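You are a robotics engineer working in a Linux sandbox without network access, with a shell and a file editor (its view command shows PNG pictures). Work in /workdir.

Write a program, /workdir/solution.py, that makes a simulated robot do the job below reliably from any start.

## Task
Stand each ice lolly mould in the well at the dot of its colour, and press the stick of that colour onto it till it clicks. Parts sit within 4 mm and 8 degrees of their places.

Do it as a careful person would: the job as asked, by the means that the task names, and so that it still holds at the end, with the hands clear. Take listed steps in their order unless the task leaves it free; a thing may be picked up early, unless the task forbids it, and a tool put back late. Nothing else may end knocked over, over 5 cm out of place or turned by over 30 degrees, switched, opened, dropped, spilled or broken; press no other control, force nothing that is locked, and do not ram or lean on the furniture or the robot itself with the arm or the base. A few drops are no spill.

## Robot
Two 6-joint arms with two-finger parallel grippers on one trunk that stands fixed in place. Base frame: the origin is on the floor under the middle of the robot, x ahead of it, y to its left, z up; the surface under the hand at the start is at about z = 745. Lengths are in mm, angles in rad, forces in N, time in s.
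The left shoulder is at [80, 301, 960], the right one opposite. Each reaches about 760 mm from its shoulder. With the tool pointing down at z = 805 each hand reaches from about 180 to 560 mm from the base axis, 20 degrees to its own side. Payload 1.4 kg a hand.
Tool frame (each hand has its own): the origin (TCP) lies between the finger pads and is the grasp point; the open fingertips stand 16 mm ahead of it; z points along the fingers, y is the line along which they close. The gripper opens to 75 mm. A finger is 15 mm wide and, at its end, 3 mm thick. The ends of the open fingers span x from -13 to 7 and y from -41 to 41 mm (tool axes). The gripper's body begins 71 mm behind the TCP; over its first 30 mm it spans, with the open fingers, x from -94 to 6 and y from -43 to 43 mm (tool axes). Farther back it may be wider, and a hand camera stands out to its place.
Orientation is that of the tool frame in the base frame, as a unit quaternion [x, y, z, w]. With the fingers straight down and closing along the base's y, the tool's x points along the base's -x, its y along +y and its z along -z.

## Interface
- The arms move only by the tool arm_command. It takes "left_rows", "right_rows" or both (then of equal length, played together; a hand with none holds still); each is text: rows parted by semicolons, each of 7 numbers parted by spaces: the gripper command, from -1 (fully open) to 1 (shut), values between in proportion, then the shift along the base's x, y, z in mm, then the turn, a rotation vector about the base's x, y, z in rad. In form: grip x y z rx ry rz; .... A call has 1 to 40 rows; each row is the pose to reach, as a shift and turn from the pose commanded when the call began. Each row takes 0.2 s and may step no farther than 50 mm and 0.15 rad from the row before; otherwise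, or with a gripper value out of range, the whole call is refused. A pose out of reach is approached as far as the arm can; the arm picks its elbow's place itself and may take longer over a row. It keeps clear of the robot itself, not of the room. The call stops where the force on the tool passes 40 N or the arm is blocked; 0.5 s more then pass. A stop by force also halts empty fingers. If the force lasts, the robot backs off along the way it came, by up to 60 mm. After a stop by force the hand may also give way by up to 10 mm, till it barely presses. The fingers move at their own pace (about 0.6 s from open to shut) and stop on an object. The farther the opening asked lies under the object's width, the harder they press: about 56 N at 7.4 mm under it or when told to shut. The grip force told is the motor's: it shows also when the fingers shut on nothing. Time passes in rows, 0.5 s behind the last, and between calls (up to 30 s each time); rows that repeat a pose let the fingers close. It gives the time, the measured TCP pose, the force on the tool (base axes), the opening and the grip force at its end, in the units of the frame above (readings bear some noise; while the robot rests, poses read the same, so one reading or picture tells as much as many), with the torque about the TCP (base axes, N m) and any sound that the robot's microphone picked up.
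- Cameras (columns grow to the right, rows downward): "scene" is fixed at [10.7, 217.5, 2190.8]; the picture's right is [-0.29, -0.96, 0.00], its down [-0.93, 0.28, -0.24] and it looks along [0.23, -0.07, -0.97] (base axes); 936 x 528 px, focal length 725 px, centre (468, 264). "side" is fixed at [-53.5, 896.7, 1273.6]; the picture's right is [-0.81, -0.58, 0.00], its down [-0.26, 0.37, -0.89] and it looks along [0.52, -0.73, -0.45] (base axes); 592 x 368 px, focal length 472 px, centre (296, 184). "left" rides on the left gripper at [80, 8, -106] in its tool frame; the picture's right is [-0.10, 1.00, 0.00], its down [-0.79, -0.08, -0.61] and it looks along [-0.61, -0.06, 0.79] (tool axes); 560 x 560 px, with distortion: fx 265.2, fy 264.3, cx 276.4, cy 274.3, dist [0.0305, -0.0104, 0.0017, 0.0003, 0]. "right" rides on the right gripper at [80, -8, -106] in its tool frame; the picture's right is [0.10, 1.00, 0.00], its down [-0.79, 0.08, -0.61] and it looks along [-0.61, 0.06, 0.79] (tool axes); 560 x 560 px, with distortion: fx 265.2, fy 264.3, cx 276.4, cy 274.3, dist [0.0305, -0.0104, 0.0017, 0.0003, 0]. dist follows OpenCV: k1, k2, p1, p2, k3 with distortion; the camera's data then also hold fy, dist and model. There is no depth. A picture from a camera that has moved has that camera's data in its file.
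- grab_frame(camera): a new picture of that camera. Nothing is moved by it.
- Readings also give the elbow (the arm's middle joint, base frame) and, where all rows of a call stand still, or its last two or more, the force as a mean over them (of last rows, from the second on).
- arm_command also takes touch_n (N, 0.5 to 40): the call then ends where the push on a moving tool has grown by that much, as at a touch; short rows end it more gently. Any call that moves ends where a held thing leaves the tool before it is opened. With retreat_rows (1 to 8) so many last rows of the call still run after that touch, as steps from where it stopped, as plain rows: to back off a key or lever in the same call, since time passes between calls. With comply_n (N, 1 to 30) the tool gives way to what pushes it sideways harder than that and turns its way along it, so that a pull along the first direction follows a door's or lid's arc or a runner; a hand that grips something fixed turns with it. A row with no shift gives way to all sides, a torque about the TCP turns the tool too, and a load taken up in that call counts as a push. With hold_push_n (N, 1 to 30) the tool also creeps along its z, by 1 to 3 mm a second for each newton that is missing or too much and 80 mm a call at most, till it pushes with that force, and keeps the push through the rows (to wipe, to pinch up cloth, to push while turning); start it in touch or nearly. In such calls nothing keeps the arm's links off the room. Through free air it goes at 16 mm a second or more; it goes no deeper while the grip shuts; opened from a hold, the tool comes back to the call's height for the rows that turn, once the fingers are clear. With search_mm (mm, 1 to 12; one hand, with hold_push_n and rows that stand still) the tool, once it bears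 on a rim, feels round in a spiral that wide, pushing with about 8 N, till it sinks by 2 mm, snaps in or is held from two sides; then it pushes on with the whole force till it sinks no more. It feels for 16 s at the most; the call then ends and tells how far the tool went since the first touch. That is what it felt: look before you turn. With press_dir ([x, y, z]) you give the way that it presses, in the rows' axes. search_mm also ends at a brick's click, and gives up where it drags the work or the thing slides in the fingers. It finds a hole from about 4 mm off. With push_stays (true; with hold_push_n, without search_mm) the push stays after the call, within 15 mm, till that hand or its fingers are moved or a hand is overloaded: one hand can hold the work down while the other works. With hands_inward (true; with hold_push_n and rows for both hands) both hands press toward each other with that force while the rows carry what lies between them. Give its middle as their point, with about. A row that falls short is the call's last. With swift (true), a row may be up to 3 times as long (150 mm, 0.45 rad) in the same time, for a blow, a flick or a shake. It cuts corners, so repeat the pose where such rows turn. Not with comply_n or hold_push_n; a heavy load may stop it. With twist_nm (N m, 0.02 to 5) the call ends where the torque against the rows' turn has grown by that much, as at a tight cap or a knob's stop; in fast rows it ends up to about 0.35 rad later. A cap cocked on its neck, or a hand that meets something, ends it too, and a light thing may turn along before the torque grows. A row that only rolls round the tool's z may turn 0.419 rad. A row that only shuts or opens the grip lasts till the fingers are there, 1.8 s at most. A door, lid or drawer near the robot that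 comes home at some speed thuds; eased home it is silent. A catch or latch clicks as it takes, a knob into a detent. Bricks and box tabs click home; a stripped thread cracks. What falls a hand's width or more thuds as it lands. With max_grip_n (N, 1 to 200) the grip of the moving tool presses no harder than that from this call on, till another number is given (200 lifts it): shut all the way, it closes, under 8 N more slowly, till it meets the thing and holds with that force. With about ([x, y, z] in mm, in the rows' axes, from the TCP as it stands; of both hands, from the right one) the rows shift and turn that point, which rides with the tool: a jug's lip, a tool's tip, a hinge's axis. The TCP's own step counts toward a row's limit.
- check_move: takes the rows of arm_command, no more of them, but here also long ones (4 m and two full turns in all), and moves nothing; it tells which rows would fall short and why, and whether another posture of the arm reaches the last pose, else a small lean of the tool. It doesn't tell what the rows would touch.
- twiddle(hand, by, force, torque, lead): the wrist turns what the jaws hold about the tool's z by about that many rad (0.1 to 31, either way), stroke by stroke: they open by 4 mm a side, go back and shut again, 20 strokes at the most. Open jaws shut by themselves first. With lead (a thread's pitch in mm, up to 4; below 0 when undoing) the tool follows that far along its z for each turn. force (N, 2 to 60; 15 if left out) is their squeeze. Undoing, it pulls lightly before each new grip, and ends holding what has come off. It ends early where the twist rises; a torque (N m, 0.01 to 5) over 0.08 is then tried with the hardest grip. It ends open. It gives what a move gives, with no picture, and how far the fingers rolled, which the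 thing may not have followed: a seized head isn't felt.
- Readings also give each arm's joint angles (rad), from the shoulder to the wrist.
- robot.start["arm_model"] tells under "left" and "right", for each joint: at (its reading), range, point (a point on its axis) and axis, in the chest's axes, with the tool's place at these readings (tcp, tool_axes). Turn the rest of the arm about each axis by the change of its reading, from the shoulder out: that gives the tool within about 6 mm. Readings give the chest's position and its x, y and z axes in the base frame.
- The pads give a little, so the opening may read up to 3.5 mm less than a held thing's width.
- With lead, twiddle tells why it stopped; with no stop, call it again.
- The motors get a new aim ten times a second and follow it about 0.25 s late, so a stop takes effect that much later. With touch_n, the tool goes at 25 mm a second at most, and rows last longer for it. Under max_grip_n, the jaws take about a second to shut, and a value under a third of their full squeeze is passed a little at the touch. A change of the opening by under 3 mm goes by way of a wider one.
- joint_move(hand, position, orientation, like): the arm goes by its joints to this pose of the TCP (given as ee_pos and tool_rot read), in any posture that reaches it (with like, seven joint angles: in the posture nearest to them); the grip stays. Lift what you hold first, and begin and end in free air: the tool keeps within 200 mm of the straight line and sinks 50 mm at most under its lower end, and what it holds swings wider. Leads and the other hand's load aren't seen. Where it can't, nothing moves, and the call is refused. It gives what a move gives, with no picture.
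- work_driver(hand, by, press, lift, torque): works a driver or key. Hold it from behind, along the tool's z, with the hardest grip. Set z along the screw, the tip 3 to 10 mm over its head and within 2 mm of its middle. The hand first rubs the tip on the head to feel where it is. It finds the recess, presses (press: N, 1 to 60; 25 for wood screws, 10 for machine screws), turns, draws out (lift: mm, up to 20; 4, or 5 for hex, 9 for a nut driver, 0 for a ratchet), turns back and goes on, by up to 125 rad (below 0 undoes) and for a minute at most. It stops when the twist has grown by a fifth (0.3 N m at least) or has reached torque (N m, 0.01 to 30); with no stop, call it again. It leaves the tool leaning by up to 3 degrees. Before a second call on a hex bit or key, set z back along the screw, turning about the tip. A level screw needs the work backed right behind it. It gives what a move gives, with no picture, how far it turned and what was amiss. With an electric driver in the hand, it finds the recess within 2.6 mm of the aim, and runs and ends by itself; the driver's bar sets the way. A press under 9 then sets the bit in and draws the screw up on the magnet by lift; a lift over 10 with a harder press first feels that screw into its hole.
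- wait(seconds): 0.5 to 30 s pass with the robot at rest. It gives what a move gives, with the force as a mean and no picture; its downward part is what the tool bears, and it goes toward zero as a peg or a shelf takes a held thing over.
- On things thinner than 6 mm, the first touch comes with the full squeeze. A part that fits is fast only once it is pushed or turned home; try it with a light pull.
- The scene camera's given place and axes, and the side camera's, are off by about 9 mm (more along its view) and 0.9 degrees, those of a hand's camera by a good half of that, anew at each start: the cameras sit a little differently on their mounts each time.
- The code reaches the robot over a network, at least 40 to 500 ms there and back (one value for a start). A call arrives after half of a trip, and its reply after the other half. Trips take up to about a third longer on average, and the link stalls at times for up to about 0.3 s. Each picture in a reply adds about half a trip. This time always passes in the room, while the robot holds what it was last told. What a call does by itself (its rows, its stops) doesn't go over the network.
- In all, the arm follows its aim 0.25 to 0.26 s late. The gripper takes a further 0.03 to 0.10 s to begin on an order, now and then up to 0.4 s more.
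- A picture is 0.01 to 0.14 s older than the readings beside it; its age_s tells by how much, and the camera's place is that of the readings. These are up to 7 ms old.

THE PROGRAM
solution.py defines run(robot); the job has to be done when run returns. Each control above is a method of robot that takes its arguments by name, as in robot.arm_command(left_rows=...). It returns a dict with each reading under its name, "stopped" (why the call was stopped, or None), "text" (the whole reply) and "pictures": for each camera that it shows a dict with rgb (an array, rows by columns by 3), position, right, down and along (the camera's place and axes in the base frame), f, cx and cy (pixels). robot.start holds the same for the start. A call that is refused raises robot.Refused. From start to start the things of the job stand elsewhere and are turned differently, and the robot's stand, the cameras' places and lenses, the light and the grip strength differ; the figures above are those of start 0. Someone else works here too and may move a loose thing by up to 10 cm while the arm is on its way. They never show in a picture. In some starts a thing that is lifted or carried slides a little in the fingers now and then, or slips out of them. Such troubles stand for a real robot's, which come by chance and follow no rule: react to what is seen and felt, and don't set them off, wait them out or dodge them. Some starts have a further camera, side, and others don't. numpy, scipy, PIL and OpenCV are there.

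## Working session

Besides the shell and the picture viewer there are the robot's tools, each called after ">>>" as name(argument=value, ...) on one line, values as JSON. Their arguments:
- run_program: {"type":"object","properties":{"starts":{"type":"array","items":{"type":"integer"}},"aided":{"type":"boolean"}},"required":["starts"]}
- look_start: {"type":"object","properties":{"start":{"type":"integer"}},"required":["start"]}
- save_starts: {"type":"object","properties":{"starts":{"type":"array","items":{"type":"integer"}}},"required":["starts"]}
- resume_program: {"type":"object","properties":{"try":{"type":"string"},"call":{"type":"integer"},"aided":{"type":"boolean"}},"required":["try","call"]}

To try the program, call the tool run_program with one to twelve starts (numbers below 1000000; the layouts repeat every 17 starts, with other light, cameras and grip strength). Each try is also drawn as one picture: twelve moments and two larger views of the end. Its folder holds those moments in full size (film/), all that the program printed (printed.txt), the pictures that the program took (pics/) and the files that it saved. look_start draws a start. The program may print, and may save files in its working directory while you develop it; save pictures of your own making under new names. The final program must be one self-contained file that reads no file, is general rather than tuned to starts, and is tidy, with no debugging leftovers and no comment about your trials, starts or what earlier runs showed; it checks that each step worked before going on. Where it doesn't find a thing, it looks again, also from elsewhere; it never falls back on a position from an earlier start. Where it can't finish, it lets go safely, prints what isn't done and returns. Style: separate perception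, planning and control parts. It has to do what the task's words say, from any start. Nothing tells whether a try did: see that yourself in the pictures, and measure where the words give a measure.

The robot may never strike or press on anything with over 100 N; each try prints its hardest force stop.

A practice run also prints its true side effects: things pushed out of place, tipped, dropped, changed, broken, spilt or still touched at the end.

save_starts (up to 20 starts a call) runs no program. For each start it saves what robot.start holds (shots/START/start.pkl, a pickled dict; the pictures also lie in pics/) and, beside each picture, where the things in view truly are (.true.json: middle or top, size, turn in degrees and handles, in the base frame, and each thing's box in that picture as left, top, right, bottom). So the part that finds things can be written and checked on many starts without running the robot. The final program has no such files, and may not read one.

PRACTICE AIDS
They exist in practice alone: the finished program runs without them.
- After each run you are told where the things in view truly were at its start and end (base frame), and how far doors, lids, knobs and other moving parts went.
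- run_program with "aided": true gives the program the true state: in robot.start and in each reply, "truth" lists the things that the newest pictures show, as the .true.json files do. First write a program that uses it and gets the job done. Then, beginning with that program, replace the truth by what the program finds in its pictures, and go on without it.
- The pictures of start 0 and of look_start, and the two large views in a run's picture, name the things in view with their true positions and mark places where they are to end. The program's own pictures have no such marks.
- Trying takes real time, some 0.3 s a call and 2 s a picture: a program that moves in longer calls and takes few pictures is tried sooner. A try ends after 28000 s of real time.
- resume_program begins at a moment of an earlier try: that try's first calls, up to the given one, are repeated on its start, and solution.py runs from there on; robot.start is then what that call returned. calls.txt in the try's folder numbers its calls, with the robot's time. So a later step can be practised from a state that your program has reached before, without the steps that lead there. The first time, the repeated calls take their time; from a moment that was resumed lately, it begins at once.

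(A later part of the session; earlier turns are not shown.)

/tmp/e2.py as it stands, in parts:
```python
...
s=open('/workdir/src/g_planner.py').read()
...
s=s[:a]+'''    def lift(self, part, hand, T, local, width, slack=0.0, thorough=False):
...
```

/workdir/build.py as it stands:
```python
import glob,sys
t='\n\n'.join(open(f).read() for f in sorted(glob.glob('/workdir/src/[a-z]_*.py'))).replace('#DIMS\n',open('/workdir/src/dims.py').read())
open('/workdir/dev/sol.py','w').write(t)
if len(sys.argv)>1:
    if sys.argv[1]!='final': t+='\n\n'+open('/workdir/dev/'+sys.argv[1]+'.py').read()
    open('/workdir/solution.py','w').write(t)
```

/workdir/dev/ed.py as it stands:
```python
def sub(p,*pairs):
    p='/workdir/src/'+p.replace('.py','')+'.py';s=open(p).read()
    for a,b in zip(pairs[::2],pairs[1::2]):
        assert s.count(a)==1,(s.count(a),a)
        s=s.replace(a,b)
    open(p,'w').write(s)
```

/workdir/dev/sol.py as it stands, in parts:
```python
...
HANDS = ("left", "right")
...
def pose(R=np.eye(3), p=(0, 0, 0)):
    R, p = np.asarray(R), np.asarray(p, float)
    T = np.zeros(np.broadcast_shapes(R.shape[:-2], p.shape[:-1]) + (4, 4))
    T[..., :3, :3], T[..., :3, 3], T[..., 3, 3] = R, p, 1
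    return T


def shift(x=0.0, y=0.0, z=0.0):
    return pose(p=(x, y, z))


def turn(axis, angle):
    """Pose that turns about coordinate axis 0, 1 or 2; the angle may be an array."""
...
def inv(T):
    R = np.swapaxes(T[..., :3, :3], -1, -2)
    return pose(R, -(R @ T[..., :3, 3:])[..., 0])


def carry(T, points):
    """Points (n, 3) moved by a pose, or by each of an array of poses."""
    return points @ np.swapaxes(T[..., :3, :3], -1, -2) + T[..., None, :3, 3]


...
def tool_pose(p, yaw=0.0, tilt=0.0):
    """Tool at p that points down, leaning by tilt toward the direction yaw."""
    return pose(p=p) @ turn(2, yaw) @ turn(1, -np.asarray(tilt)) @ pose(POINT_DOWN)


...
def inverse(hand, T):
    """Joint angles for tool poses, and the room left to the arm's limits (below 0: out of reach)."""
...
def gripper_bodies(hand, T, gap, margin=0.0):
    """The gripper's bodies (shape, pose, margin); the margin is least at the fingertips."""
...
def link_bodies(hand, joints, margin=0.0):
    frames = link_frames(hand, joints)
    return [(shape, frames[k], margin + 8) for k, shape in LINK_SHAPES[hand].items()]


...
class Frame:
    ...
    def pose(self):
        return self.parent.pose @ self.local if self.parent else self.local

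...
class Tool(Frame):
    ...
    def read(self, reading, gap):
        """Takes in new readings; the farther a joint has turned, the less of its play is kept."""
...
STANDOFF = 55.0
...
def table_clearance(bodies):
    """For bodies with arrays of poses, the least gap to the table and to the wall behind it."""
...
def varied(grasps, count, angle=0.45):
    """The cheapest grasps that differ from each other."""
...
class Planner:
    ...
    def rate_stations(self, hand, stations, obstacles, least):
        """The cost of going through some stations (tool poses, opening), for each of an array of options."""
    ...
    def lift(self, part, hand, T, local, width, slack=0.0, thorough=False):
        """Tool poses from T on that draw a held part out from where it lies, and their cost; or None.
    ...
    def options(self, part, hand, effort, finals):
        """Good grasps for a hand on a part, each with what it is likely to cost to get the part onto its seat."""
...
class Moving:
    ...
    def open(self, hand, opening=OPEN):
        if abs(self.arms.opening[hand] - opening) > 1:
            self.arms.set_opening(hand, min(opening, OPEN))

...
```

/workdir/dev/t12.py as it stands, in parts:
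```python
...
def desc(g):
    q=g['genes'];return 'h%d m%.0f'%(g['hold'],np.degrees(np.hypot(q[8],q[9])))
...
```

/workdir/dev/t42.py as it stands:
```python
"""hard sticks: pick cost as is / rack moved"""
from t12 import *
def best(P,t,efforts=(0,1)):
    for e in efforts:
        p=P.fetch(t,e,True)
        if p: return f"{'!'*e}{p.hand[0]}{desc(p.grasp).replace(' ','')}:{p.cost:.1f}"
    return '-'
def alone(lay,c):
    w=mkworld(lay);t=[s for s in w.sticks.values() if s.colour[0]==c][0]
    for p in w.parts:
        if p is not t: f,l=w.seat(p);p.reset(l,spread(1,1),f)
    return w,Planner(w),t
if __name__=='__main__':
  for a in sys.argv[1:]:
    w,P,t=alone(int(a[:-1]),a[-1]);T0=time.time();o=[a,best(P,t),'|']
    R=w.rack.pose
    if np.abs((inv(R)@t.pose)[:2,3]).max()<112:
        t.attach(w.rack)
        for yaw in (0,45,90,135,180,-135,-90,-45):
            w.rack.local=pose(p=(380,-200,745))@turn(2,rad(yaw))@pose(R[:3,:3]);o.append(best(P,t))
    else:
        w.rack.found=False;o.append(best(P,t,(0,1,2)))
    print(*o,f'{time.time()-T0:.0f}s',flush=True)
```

```bash
cd /workdir; sed -n 1,396p src/c_vision.py
```

```text
# ======================================================================================
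# Perception: pictures, and fitting shapes to them
# ======================================================================================

HUE_RANGES = {"red": (-22, -12, 12, 17), "orange": (13, 18, 31, 37), "yellow": (35, 40, 60, 70),
              "green": (62, 75, 135, 150), "teal": (150, 160, 185, 193), "blue": (188, 196, 230, 245)}
SHADED_AS = {"orange": "red", "yellow": "orange"}


class View:
    """A picture, freed of distortion, with maps that tell how much each pixel shows a feature."""

    def __init__(self, camera, picture):
        self.camera, self.rgb = camera, picture["rgb"]
        self.focal = np.array([picture["f"], picture.get("fy", picture["f"])])
        self.middle = np.array([picture["cx"], picture["cy"]]) - 0.5
        if "dist" in picture:
            K = np.array([[self.focal[0], 0, self.middle[0]], [0, self.focal[1], self.middle[1]], [0, 0, 1]])
            maps = cv2.initUndistortRectifyMap(K, np.array(picture["dist"], float), None, K, self.rgb.shape[1::-1], cv2.CV_32FC1)
            self.rgb = cv2.remap(self.rgb, *maps, cv2.INTER_CUBIC, borderMode=cv2.BORDER_REPLICATE)
        axes = np.stack([picture["right"], picture["down"], picture["along"]], 1)
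        self.pose = pose(Rotation.from_matrix(axes).as_matrix(), picture["position"])
        self.size = np.array(self.rgb.shape[1::-1])
        self.robot = []
        self.maps = {}

    def project(self, points):
        """Pixels and depths of base frame points."""
        X = (points - self.pose[:3, 3]) @ self.pose[:3, :3]
        return X[..., :2] / np.maximum(X[..., 2:], 1) * self.focal + self.middle, X[..., 2]

    def shows(self, points, border=3):
        pixels, depth = self.project(points)
        return (depth > 20) & (pixels >= border).all(-1) & (pixels <= self.size - 1 - border).all(-1)

    def rays(self, pixels):
        flat = (np.asarray(pixels, float) - self.middle) / self.focal
        return np.concatenate([flat, np.ones_like(flat[..., :1])], -1) @ self.pose[:3, :3].T

    def at_height(self, pixels, z):
        rays = self.rays(pixels)
        return self.pose[:3, 3] + rays * (z - self.pose[2, 3]) / np.minimum(rays[..., 2:], -1e-3)

    def scale(self, point):
        """Pixels for each mm at that point."""
        return self.focal[0] / max(self.project(point)[1], 30)

    @cached_property
    def masked(self):
        return footprint(self, self.robot) > 0

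    @cached_property
    def smooth(self):
        return cv2.GaussianBlur(self.rgb.astype(np.float32), (0, 0), 0.6)

    @cached_property
    def hsv(self):
        hue, saturation, value = cv2.split(cv2.cvtColor(self.smooth, cv2.COLOR_RGB2HSV))
        return (hue + 60) % 360 - 60, saturation, value

    @cached_property
    def wood(self):
        """The table's hue, and for each pixel the saturation that the table has at its brightness."""
        hue, saturation, value = (c[::3, ::3].ravel() for c in self.hsv)
        wooden = (hue > 24) & (hue < 42) & (saturation > 0.25) & (saturation < 0.8) & (value > 60)
        level, tint = 1.0, 32.0
        usual = lambda v: np.interp(v, (0, 60, 110, 160, 210, 255), (0.9, 0.82, 0.7, 0.55, 0.43, 0.32))
        if wooden.mean() > 0.04:
            tint = float(np.median(hue[wooden]))
            level = float(np.clip(np.median(saturation[wooden] / usual(value[wooden])), 0.75, 1.3))
        table = np.minimum(level * usual(np.arange(256)), 0.88).astype(np.float32)
        return tint, table[self.hsv[2].astype(np.uint8)]

    def cast(self, colour):
        """How strongly the light alone tints white and grey things with a colour's hue."""
        hue, saturation, value = (c[::3, ::3] for c in self.hsv)
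        a, _, _, d = HUE_RANGES[colour]
        tinted = np.where((hue > a) & (hue < d), saturation, 0)[(saturation < 0.33) & (value > 70)]
        return 1.0 if colour == "orange" else max(0.04, np.percentile(np.append(tinted, 0), 93))

    def feature(self, name):
        if name not in self.maps:
            self.maps[name] = self.compute(name).astype(np.float32)
        return self.maps[name]

    def compute(self, name):
        hue, saturation, value = self.hsv
        if name == "light":
            return 2.0 * np.log(self.smooth @ np.float32([0.3, 0.5, 0.2]) + 30)
        if name == "dark":
            return ramp(value, 150, 40) * ramp(saturation * value, 55, 25)
        if name.startswith("maybe "):
            colour = name[6:]
            shaded = self.feature(SHADED_AS.get(colour, colour)) * ramp(value, 170, 120)
            a, b, c, d = HUE_RANGES[colour]
            glare = ramp(hue, a, b) * ramp(hue, d, c) * ramp(saturation - self.cast(colour), 0.03, 0.1) * ramp(value, 130, 180)
            return np.maximum.reduce([self.feature(colour), shaded, glare, ramp(value, 50, 25)])
        tint, wood = self.wood
        if name == "pale":
            return ramp(saturation / wood, 0.95, 0.4) * ramp(value, 35, 70)
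        a, b, c, d = HUE_RANGES[name]
        if name in ("orange", "yellow"):
            off = hue - tint + 32
            beyond = (saturation - wood) / (1 - wood)
            lean = np.clip((32 - off) / 16 if name == "orange" else (off - 36) / 14, -0.3, 0.5)
            return ramp(off, a, b) * ramp(off, d, c) * ramp(beyond + lean, 0.25, 0.7) * ramp(value, 25, 50)
        strong = ramp(saturation, 0.35, 0.55) if name == "red" else ramp(saturation - self.cast(name), 0.08, 0.28)
        return ramp(hue, a, b) * ramp(hue, d, c) * strong * ramp(saturation * value, 10, 24)


def sample(image, pixels):
    pixels = pixels.astype(np.float32)
    return cv2.remap(image, pixels[..., 0], pixels[..., 1], cv2.INTER_LINEAR, borderMode=cv2.BORDER_REPLICATE)


def crossings(shape, eye, points, grow=0.0):
    """Where the ray from the eye (0) through each point (1) enters each block; inf if it misses."""
    entry = np.full((len(points), len(shape.blocks)), np.inf)
    rays = points - eye
    ways = unit(rays)
    for k, block in enumerate(shape.blocks):
        to_block = block.centre - eye
        near = np.flatnonzero(to_block @ to_block - (ways @ to_block) ** 2 < (block.radius + 2 * abs(grow)) ** 2)
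        if len(near):
            speed = rays[near] @ block.planes[:, :3].T
            t = (grow - block.planes[:, :3] @ eye - block.planes[:, 3]) / np.where(np.abs(speed) < 1e-9, 1e-9, speed)
            first, last = np.where(speed < 0, t, -np.inf).max(1), np.where(speed < 0, np.inf, t).min(1)
            entry[near, k] = np.where((first < last) & (last > 0), first, np.inf)
    return entry


def hidden(view, points, bodies):
    return blocked(view.pose[:3, 3], points, [*bodies, *view.robot])


def blocked(eye, points, bodies):
    """Which points lie behind one of the bodies (shape, pose, margin)."""
    covered = np.zeros(len(points), bool)
    ways = unit(points - eye)
    for shape, T, margin in bodies:
        to_body = T[:3, :3] @ shape.centre + T[:3, 3] - eye
        near = ~covered & (to_body @ to_body - (ways @ to_body) ** 2 < (shape.radius + 2 * margin) ** 2)
        if near.any():
            back = inv(T)
            local_eye, local = carry(back, eye[None])[0], carry(back, points[near])
            reach = 1 - (3 * margin + 1) / np.linalg.norm(local - local_eye, axis=1)
            covered[near] = crossings(shape, local_eye, local, margin).min(1) < reach
    return covered


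class Edges:
    """The edge points of a shape that a view should show, and the edges found near them.

    Bodies may hide the shape, and its outline doesn't show against a twin of its own colour.
    """

    CHOICES = 3

    def __init__(self, view, shape, T, colour, bodies, twins=()):
        self.view = view
        eye = carry(inv(T), view.pose[None, :3, 3])[0]
        sight = unit(eye - shape.points)
        facing1, facing2 = (sight * shape.face1).sum(1), (sight * shape.face2).sum(1)
        keep = np.where(shape.owner < 0, facing1 > 0.15, facing1 * facing2 < 0)
        keep &= view.shows(carry(T, shape.points)) & (np.abs((sight * shape.tangents).sum(1)) < 0.97)
        index = np.flatnonzero(keep)
        owner = shape.owner[index]
        outside = shape.points[index] + np.where(owner < 0, 0, 0.4)[:, None] * shape.outward[index]
        entry = crossings(shape, eye, outside, -0.05)
        entry[owner[:, None] == np.arange(len(shape.blocks))] = np.inf
        index = index[entry.min(1) > np.where(owner < 0, 0.998, 1e9)]
        index = index[~hidden(view, carry(T, shape.points[index]), bodies)]
        beyond = carry(T, eye + 3 * (shape.points[index] - eye))
        index = index[(shape.owner[index] < 0) | ~blocked(view.pose[:3, 3], beyond, twins)]
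        self.points = shape.points[index]
        self.features = np.where(shape.features[index] == "own", colour or "", shape.features[index])
        pixels = view.project(carry(T, self.points))[0]
        along = view.project(carry(T, self.points + 0.1 * shape.tangents[index]))[0] - pixels
        out = view.project(carry(T, self.points + 0.1 * shape.outward[index]))[0] - pixels
        normals = unit(along[:, ::-1] * (1, -1))
        self.normals = normals * np.where((normals * out).sum(1) < 0, -1, 1)[:, None]
        self.pixels = pixels

    def search(self, reach):
        """Finds for each point the strongest drops of its feature along the outward normal."""
        n = len(self.points)
        steps = np.arange(-reach - 1.5, reach + 1.6, 0.5)
        lines = self.pixels[:, None] + steps[:, None] * self.normals[:, None]
        profile = np.zeros((n, len(steps)), np.float32)
        for name in np.unique(self.features):
            rows = self.features == name
            profile[rows] = sample(self.view.feature(name), lines[rows])
        drop = profile[:, :-4] - profile[:, 4:]
        peak = np.where((drop[:, 1:-1] >= drop[:, :-2]) & (drop[:, 1:-1] > drop[:, 2:]), drop[:, 1:-1], 0)
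        best = np.argsort(-peak, 1)[:, :self.CHOICES]
        rows = np.arange(n)[:, None]
        before, at, after = (drop[rows, best + k] for k in range(3))
        self.offsets = steps[best + 3] + 0.25 * (before - after) / np.minimum(before - 2 * at + after, -1e-6)
        self.strength = ramp(peak[rows, best], 0.08, 0.35)
        self.offsets[self.strength == 0] = 0

    def sharpen(self):
        """Moves each edge found to where the colour itself is halfway between its two sides."""
        steps = np.arange(-3, 3.1, 0.5)
        lines = self.pixels[:, None, None] + (self.offsets[..., None] + steps)[..., None] * self.normals[:, None, None]
        colour = sample(self.view.smooth, lines.reshape(len(lines), -1, 2)).reshape(len(lines), -1, len(steps), 3)
        contrast = colour[:, :, 2] - colour[:, :, -3]
        slope = ((colour[:, :, :-2] - colour[:, :, 2:]) * unit(contrast)[:, :, None]).sum(-1)
        weight = np.maximum(slope - 0.4 * slope.max(-1, keepdims=True), 0) * np.exp(-(steps[1:-1] / 2.5) ** 2)
        self.offsets = self.offsets + (weight * steps[1:-1]).sum(-1) / (weight.sum(-1) + 1e-6)

    def equations(self, T, tolerance):
        """Slopes by a small motion of the shape, misses in pixels, and weights."""
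        view = self.view
        relative = inv(view.pose) @ T
        X = carry(relative, self.points)
        flat = X[:, :2] / X[:, 2:]
        moved = ((flat * view.focal + view.middle - self.pixels) * self.normals).sum(1)
        misses = self.offsets - moved[:, None]
        weights = self.strength / (1 + (misses / tolerance) ** 2) ** 2
        rows, choice = np.arange(len(X)), weights.argmax(1)
        pull = self.normals * view.focal / X[:, 2:]
        slope = np.c_[pull, -(pull * flat).sum(1)] @ relative[:3, :3]
        return np.c_[slope, np.cross(self.points, slope)], misses[rows, choice], weights[rows, choice]


class Fit:
    """A shape's pose drawn onto the edges in some views, starting from T and held by a prior.

    Blur and glare make a thing look a little thicker or thinner, so each kind of edge may swell.
    """

    SWELL = 0.35

    def __init__(self, views, shape, T, covariance, colour=None, bodies=(), twins=(), reaches=(10, 5, 3), prior=None):
        self.pose, self.support, self.count = T, 0.0, 0
        self.information, self.pull = np.zeros((6, 6)), np.zeros(6)
        prior, stiffness = T if prior is None else prior, np.linalg.inv(covariance)
        for reach in reaches:
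            self.edges = [e for e in (Edges(v, shape, self.pose, colour, bodies, twins) for v in views) if len(e.points) > 3]
            if not self.edges:
                return
            for edges in self.edges:
                edges.search(reach)
                if reach <= 3:
                    edges.sharpen()
            shading = np.concatenate([e.features == "light" for e in self.edges])
            for tolerance in (reach, 0.7 * reach, 0.5 * reach, 0.4 * reach):
                J, miss, weight = (np.concatenate(x) for x in zip(*(e.equations(self.pose, tolerance) for e in self.edges)))
                weight = weight / (max(1.0, 0.25 * reach) ** 2 * (0.5 + weight.sum() / 150))
                J = np.c_[J, shading, ~shading]
                H, g = J.T @ (J * weight[:, None]), J.T @ (miss * weight)
                swell = H[:6, 6:] / (np.diag(H)[6:] + self.SWELL ** -2)
                self.information, self.pull = H[:6, :6] - swell @ H[6:, :6], g[:6] - swell @ g[6:]
                step = np.linalg.solve(self.information + stiffness, self.pull + stiffness @ to_vector(inv(self.pose) @ prior))
                self.pose = self.pose @ from_vector(step)
                self.pull = self.pull - self.information @ step
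        weights = np.concatenate([e.equations(self.pose, 2.5)[2] for e in self.edges])
        self.support, self.count = float(weights.mean()), len(weights)
        self.covariance = np.linalg.inv(self.information + stiffness)


def spread(mm, degrees):
    """Covariance of a pose from its deviations; each may be one number or three."""
    return np.diag(np.concatenate([np.broadcast_to(mm, 3), rad(np.broadcast_to(degrees, 3))]) ** 2.0)


def paint(canvas, outlines):
    """Fills the convex hull of each set of pixels."""
    for pixels in outlines:
        hull = cv2.convexHull(np.clip(pixels * 16, -1e6, 1e6).astype(np.int32))
        cv2.fillConvexPoly(canvas, hull, 1, cv2.LINE_8, 4)
    return canvas


def footprint(view, bodies):
    """Mask of the pixels that the bodies cover."""
    canvas = np.zeros(view.size[::-1], np.uint8)
    for shape, T, _ in bodies:
        seen = (view.project(carry(T, block.corners)) for block in shape.blocks)
        paint(canvas, [pixels for pixels, depth in seen if depth.min() > 10])
    return canvas


class Overlap:
    """How well a shape at a pose covers the pixels of its colour, in square mm; a hole is a miss well inside the outline."""

    def __init__(self, view, shape, T, colour, bodies, twins):
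        centre = carry(T, shape.centre[None])[0]
        middle, depth = view.project(centre)
        self.hit = self.miss = self.hole = self.stray = 0.0
        if depth < 40:
            return
        cell = max(1.0, 1.5 * view.scale(centre))
        corners = view.project(carry(T, shape.corners))[0]
        low = np.maximum(corners.min(0) - 14 * cell, 0)
        high = np.minimum(corners.max(0) + 14 * cell, view.size - 1)
        if (high - low < 2 * cell).any():
            return
        grid = np.stack(np.meshgrid(*(np.arange(a, b, cell) for a, b in zip(low, high))), -1)
        coloured = sample(view.feature(colour), grid)
        canvas = np.zeros(coloured.shape, np.uint8)
        paint(canvas, [(view.project(carry(T, b.corners))[0] - low) / cell for b in shape.blocks])
        eye = view.pose[:3, 3]
        rays = view.rays(grid[canvas > 0])
        local = carry(inv(T), np.vstack([eye, eye + rays]))
        entry = crossings(shape, local[0], local[1:]).min(1)
        on = np.isfinite(entry)
        visible = ~hidden(view, eye + rays[on] * entry[on, None], bodies)
        inside, maybe = (image[canvas > 0][on] for image in (coloured, sample(view.feature("maybe " + colour), grid)))
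        near = cv2.dilate(canvas, np.ones((3, 3), np.uint8)) > 0
        for twin, twin_pose, _ in twins:
            other = paint(np.zeros_like(canvas), [(view.project(carry(twin_pose, b.corners))[0] - low) / cell for b in twin.blocks])
            near |= cv2.dilate(other, np.ones((5, 5), np.uint8)) > 0
        area = (cell / view.scale(centre)) ** 2
        self.hit = area * float((inside * np.where(visible, 1, 0.6)).sum())
        missing = ramp(maybe, 0.6, 0) * visible
        self.miss = area * float(missing.sum())
        self.hole = area * float((missing * cv2.erode(canvas, np.ones((3, 3), np.uint8))[canvas > 0][on]).sum())
        self.stray = area * float(ramp(coloured[~near], 0.4, 1).sum())

    @property
    def filled(self):
        return self.hit / (self.hit + self.hole + 0.3 * (self.miss - self.hole) + 1)


def patches(view, colour, excluded):
    """Middles of the patches of a colour, largest first, as pixels."""
    mask = ((view.feature(colour) > 0.5) & (excluded == 0)).astype(np.uint8)
    _, _, stats, middles = cv2.connectedComponentsWithStats(cv2.morphologyEx(mask, cv2.MORPH_CLOSE, np.ones((3, 3), np.uint8)))
    found = []
    for area, middle in zip(stats[1:, cv2.CC_STAT_AREA], middles[1:]):
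        point = view.at_height(middle, TABLE_Z + 25)
        if 130 < point[0] < 900 and abs(point[1]) < 900 and area / view.scale(point) ** 2 > 35:
            found.append((area / view.scale(point) ** 2, middle))
    return [middle for _, middle in sorted(found, key=lambda f: -f[0])]


def match_outlines(view, shape, rests, pixel, weights, count):
    """The best poses for a shape near a pixel, out of resting poses that may slide sideways."""
    heights = carry(rests, shape.centre[None])[:, 0, 2]
    anchors = np.array([view.at_height(pixel, z) for z in heights])
    poses = rests.copy()
    poses[:, :2, 3] += anchors[:, :2] - carry(rests, shape.centre[None])[:, 0, :2]
    cell = max(1.0, 2.0 * view.scale(anchors[0]))
    blocks = [(view.project(carry(poses, b.corners))[0] - pixel) / cell for b in shape.blocks if b.radius > 7]
    half = int(min(max(np.abs(b).max() for b in blocks) + 1, 60))
    slide = int(42 * view.scale(anchors[0]) / cell)
    steps = np.arange(-half - slide, half + slide + 1) * cell
    grid = (np.stack(np.meshgrid(steps, steps), -1) + pixel).astype(np.float32)
    field = cv2.remap(weights, grid[..., 0], grid[..., 1], cv2.INTER_LINEAR, borderValue=-0.2)
    scores = []
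    for k in range(len(poses)):
        template = paint(np.zeros((2 * half + 1,) * 2, np.float32), [b[k] + half for b in blocks])
        _, score, _, place = cv2.minMaxLoc(cv2.matchTemplate(field, template, cv2.TM_CCORR))
        poses[k, :3, 3] += view.at_height(pixel + (np.array(place) - slide) * cell, heights[k]) - anchors[k]
        scores.append(score)
    chosen = []
    for k in np.argsort(scores)[::-1]:
        if all(abs(poses[k, :3, 2] @ T[:3, 2]) < 0.93 or poses[k, :3, 2] @ T[:3, 2] < 0 or abs(poses[k, :3, 0] @ T[:3, 0]) < 0.85 for T in chosen):
            chosen.append(poses[k])
            if len(chosen) == count:
                break
    return chosen


def resting_poses(shape, attitudes):
    """Poses at the origin for each (tilt, roll, height of the lowest point) and every 15 degrees of yaw."""
    poses = []
    for tilt, roll, lowest in attitudes:
        T = turn(1, rad(tilt)) @ turn(2, rad(roll))
        T[2, 3] = TABLE_Z + lowest - carry(T, shape.corners)[:, 2].min()
        poses.append(turn(2, rad(np.arange(0, 360 if tilt % 180 else 180, 15))) @ T)
    return np.concatenate(poses)


def rate_poses(view, feature, inside, outside, poses):
    """For each pose, how much better the inside points show a feature than the outside points."""
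    image = cv2.blur(np.where(view.masked, np.float32(0.4), view.feature(feature)), (3, 3))
    scores = []
    for some in np.array_split(poses, len(poses) // 4000 + 1):
        pixels = view.project(carry(some, np.vstack([inside, outside])))[0].astype(np.float32)
        values = cv2.remap(image, pixels[..., 0], pixels[..., 1], cv2.INTER_LINEAR, borderValue=0.4)
        scores.append(values[:, :len(inside)].mean(1) - values[:, len(inside):].sum(1) / max(1, len(outside)))
    return np.concatenate(scores)


def best_apart(poses, scores, count, mm, angle):
    """The best-scoring poses that differ from each other."""
    chosen = []
    for k in np.argsort(-scores)[:400]:
        if all(d > mm or a > angle for d, a in (apart(T, poses[k]) for T in chosen)):
            chosen.append(poses[k])
            if len(chosen) == count:
                break
    return chosen
```

```bash
cd /workdir/dev; export OMP_NUM_THREADS=1 OPENBLAS_NUM_THREADS=1; cat > t44.py <<'E'
from t42 import *
for a in ('15o','4o'):
    w,P,t=alone(int(a[:-1]),a[-1])
    print(a,'flange',t.pose[:3,3],'axis',t.pose[:3,2],'ends',carry(t.pose,np.array([[0,0,36.],[0,0,-54]])),'leaflet',w.leaflet.pose[:3,3],w.leaflet.pose[:3,0],'stand',w.stand.pose[:2,3])
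    d=np.hypot(*(carry(t.pose,t.shape.corners)[:,:2]-(60,-300)).T);print(' dist from right shoulder',d.min(),d.max())
# farthest fingertip at height h
rng=np.random.default_rng(0);N=400000
R=tool_pose((0,0,0),rng.uniform(-.5,.5,N),rng.uniform(.4,1.57,N))@turn(2,rng.uniform(-2.1,2.1,N))
for h,gap in ((5,0),(10,0),(20,0),(30,0),(10,25),(20,25)):
    T=R.copy();T[:,:3,3]=(0,-300,745+h)-16*T[:,:3,2];T=T[table_clearance(gripper_bodies('right',T,gap))>1]
    lo=np.full(len(T),500.);hi=lo+400
    for _ in range(10):
        m=(lo+hi)/2;U=T.copy();U[:,0,3]+=60+m;q,room=inverse('right',U)
        ok=(room>0.02)&(table_clearance([(s,F,0) for s,F,_ in link_bodies('right',q)[1:]])>0);lo=np.where(ok,m,lo);hi=np.where(ok,hi,m)
    k=lo.argmax();U=T[k].copy();U[0,3]+=60+lo[k];print(h,gap,'reach',lo[k].round(),'tilt',np.degrees(np.arccos(-T[k,2,2])).round(),inverse('right',U)[0],'x axis',T[k,:3,0])
E
python3 t44.py
```

```text
15o flange [777.38 -64.44 759.43] axis [-0.96 -0.05 -0.29] ends [[742.92 -66.22 749.17]
 [829.08 -61.78 774.83]] leaflet [646.44 198.5  745.06] [-0.02 -1.   -0.  ] stand [515. 185.]
 dist from right shoulder 717.0608368682821 806.8762641338767
4o flange [ 780.91 -242.08  759.35] axis [-0.9   0.32 -0.29] ends [[ 748.56 -230.38  748.74]
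 [ 829.44 -259.62  775.26]] leaflet [644.41  85.78 745.  ] [-0.02 -1.    0.  ] stand [487.  71.]
 dist from right shoulder 685.7394141031563 772.7693328304125
5 0 reach 748.0 tilt 56.0 [-0.    1.61 -1.14 -1.43  0.25  1.74] x axis [ 0.29 -0.96 -0.  ]
10 0 reach 755.0 tilt 60.0 [ 0.01  1.63 -1.15 -1.51  0.19  1.66] x axis [ 0.22 -0.98 -0.02]
20 0 reach 765.0 tilt 66.0 [ 0.02  1.66 -1.14 -1.65 -0.3  -1.71] x axis [0.31 0.95 0.  ]
30 0 reach 772.0 tilt 72.0 [ 0.    1.69 -1.14 -1.8   0.23  1.65] x axis [ 0.24 -0.97  0.  ]
10 25 reach 728.0 tilt 57.0 [-0.01  1.54 -1.15 -1.38  0.15  0.55] x axis [-0.4  -0.52 -0.76]
20 25 reach 765.0 tilt 66.0 [ 0.02  1.66 -1.14 -1.65 -0.3  -1.71] x axis [0.31 0.95 0.  ]
```

```bash
cd /workdir/dev; export OMP_NUM_THREADS=1 OPENBLAS_NUM_THREADS=1; python3 - <<'E'
from ed import sub
sub('g_planner','''        costs = self.rate_stations(hand, [(tools @ shift(z=-back), grasps["opening"]) for back in (0, 14, 32, STANDOFF)], obstacles, least)
''','''        stations = [(tools @ shift(z=-back), grasps["opening"]) for back in (0, 14, 32, STANDOFF)]
        stations += [(tools, grasps["width"] + share * (grasps["opening"] - grasps["width"])) for share in (0, 0.5)]
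        costs = self.rate_stations(hand, stations, obstacles, least)
''')
E
cd ..; python3 build.py; cd dev; cat > t45.py <<'E'
from t42 import *
import sol
src=open('sol.py').read()
for a in sys.argv[1:]:
    w,P,t=alone(int(a[:-1]),a[-1])
    for h in HANDS:
        for g in varied(P.options(t,h,1,None),3,0.3):
            if g['cost']>9: continue
            T=t.pose@g['pose'];o=[]
            for th in (0,1,1,1):
                T0=time.time();l=P.lift(t,h,T,inv(g['pose']),g['width'],0.5,th);o.append('%s(%.0fs)'%(l and round(l[1],1),time.time()-T0))
            print(a,h[0],desc(g),'sp%.0f c%.1f'%(g['opening']-g['width'],g['cost']),*o,flush=True)
E
(python3 t45.py 13b 12y > /tmp/o2 &); python3 t45.py 14o 15b; sleep 5; cat /tmp/o2
```

```text
14o l h7 m18 sp7 c7.9 1.0(0s) 1.6(1s) 2.0(1s) 0.8(1s)
14o r h2 m11 sp17 c3.6 2.3(0s) 0.8(0s) 0.6(1s) 0.8(0s)
14o r h7 m18 sp15 c4.6 1.2(0s) 0.6(1s) 0.9(0s) 0.7(0s)
14o r h6 m8 sp7 c6.3 2.8(0s) 2.1(1s) 2.2(1s) 2.2(1s)
15b l h2 m5 sp18 c3.3 10.7(0s) None(2s) None(2s) 7.4(2s)
15b l h6 m5 sp7 c6.3 5.6(0s) None(2s) 6.9(2s) 6.2(2s)
15b l h6 m2 sp7 c7.7 2.4(2s) 3.4(2s) 2.5(2s) 3.1(2s)
15b r h2 m8 sp22 c3.1 5.5(2s) 5.5(2s) None(2s) 5.7(2s)
15b r h6 m6 sp9 c5.3 1.7(2s) 1.9(2s) 2.3(2s) 5.8(2s)
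13b l h2 m16 sp20 c4.6 None(2s) 7.9(1s) 9.4(2s) None(2s)
13b l h6 m4 sp9 c5.5 3.7(0s) 6.1(2s) 4.0(2s) 3.3(2s)
13b l h5 m3 sp7 c5.6 2.1(2s) 5.5(2s) 2.5(1s) 1.5(1s)
13b r h2 m12 sp16 c3.5 None(2s) None(2s) None(2s) None(2s)
13b r h5 m8 sp12 c5.6 7.1(2s) 2.3(2s) 2.7(2s) 2.7(2s)
13b r h6 m10 sp7 c6.6 5.3(0s) 2.0(2s) 1.8(2s) 1.0(2s)
12y r h7 m24 sp16 c6.8 0.7(0s) 1.2(0s) 0.8(0s) 1.1(0s)
```

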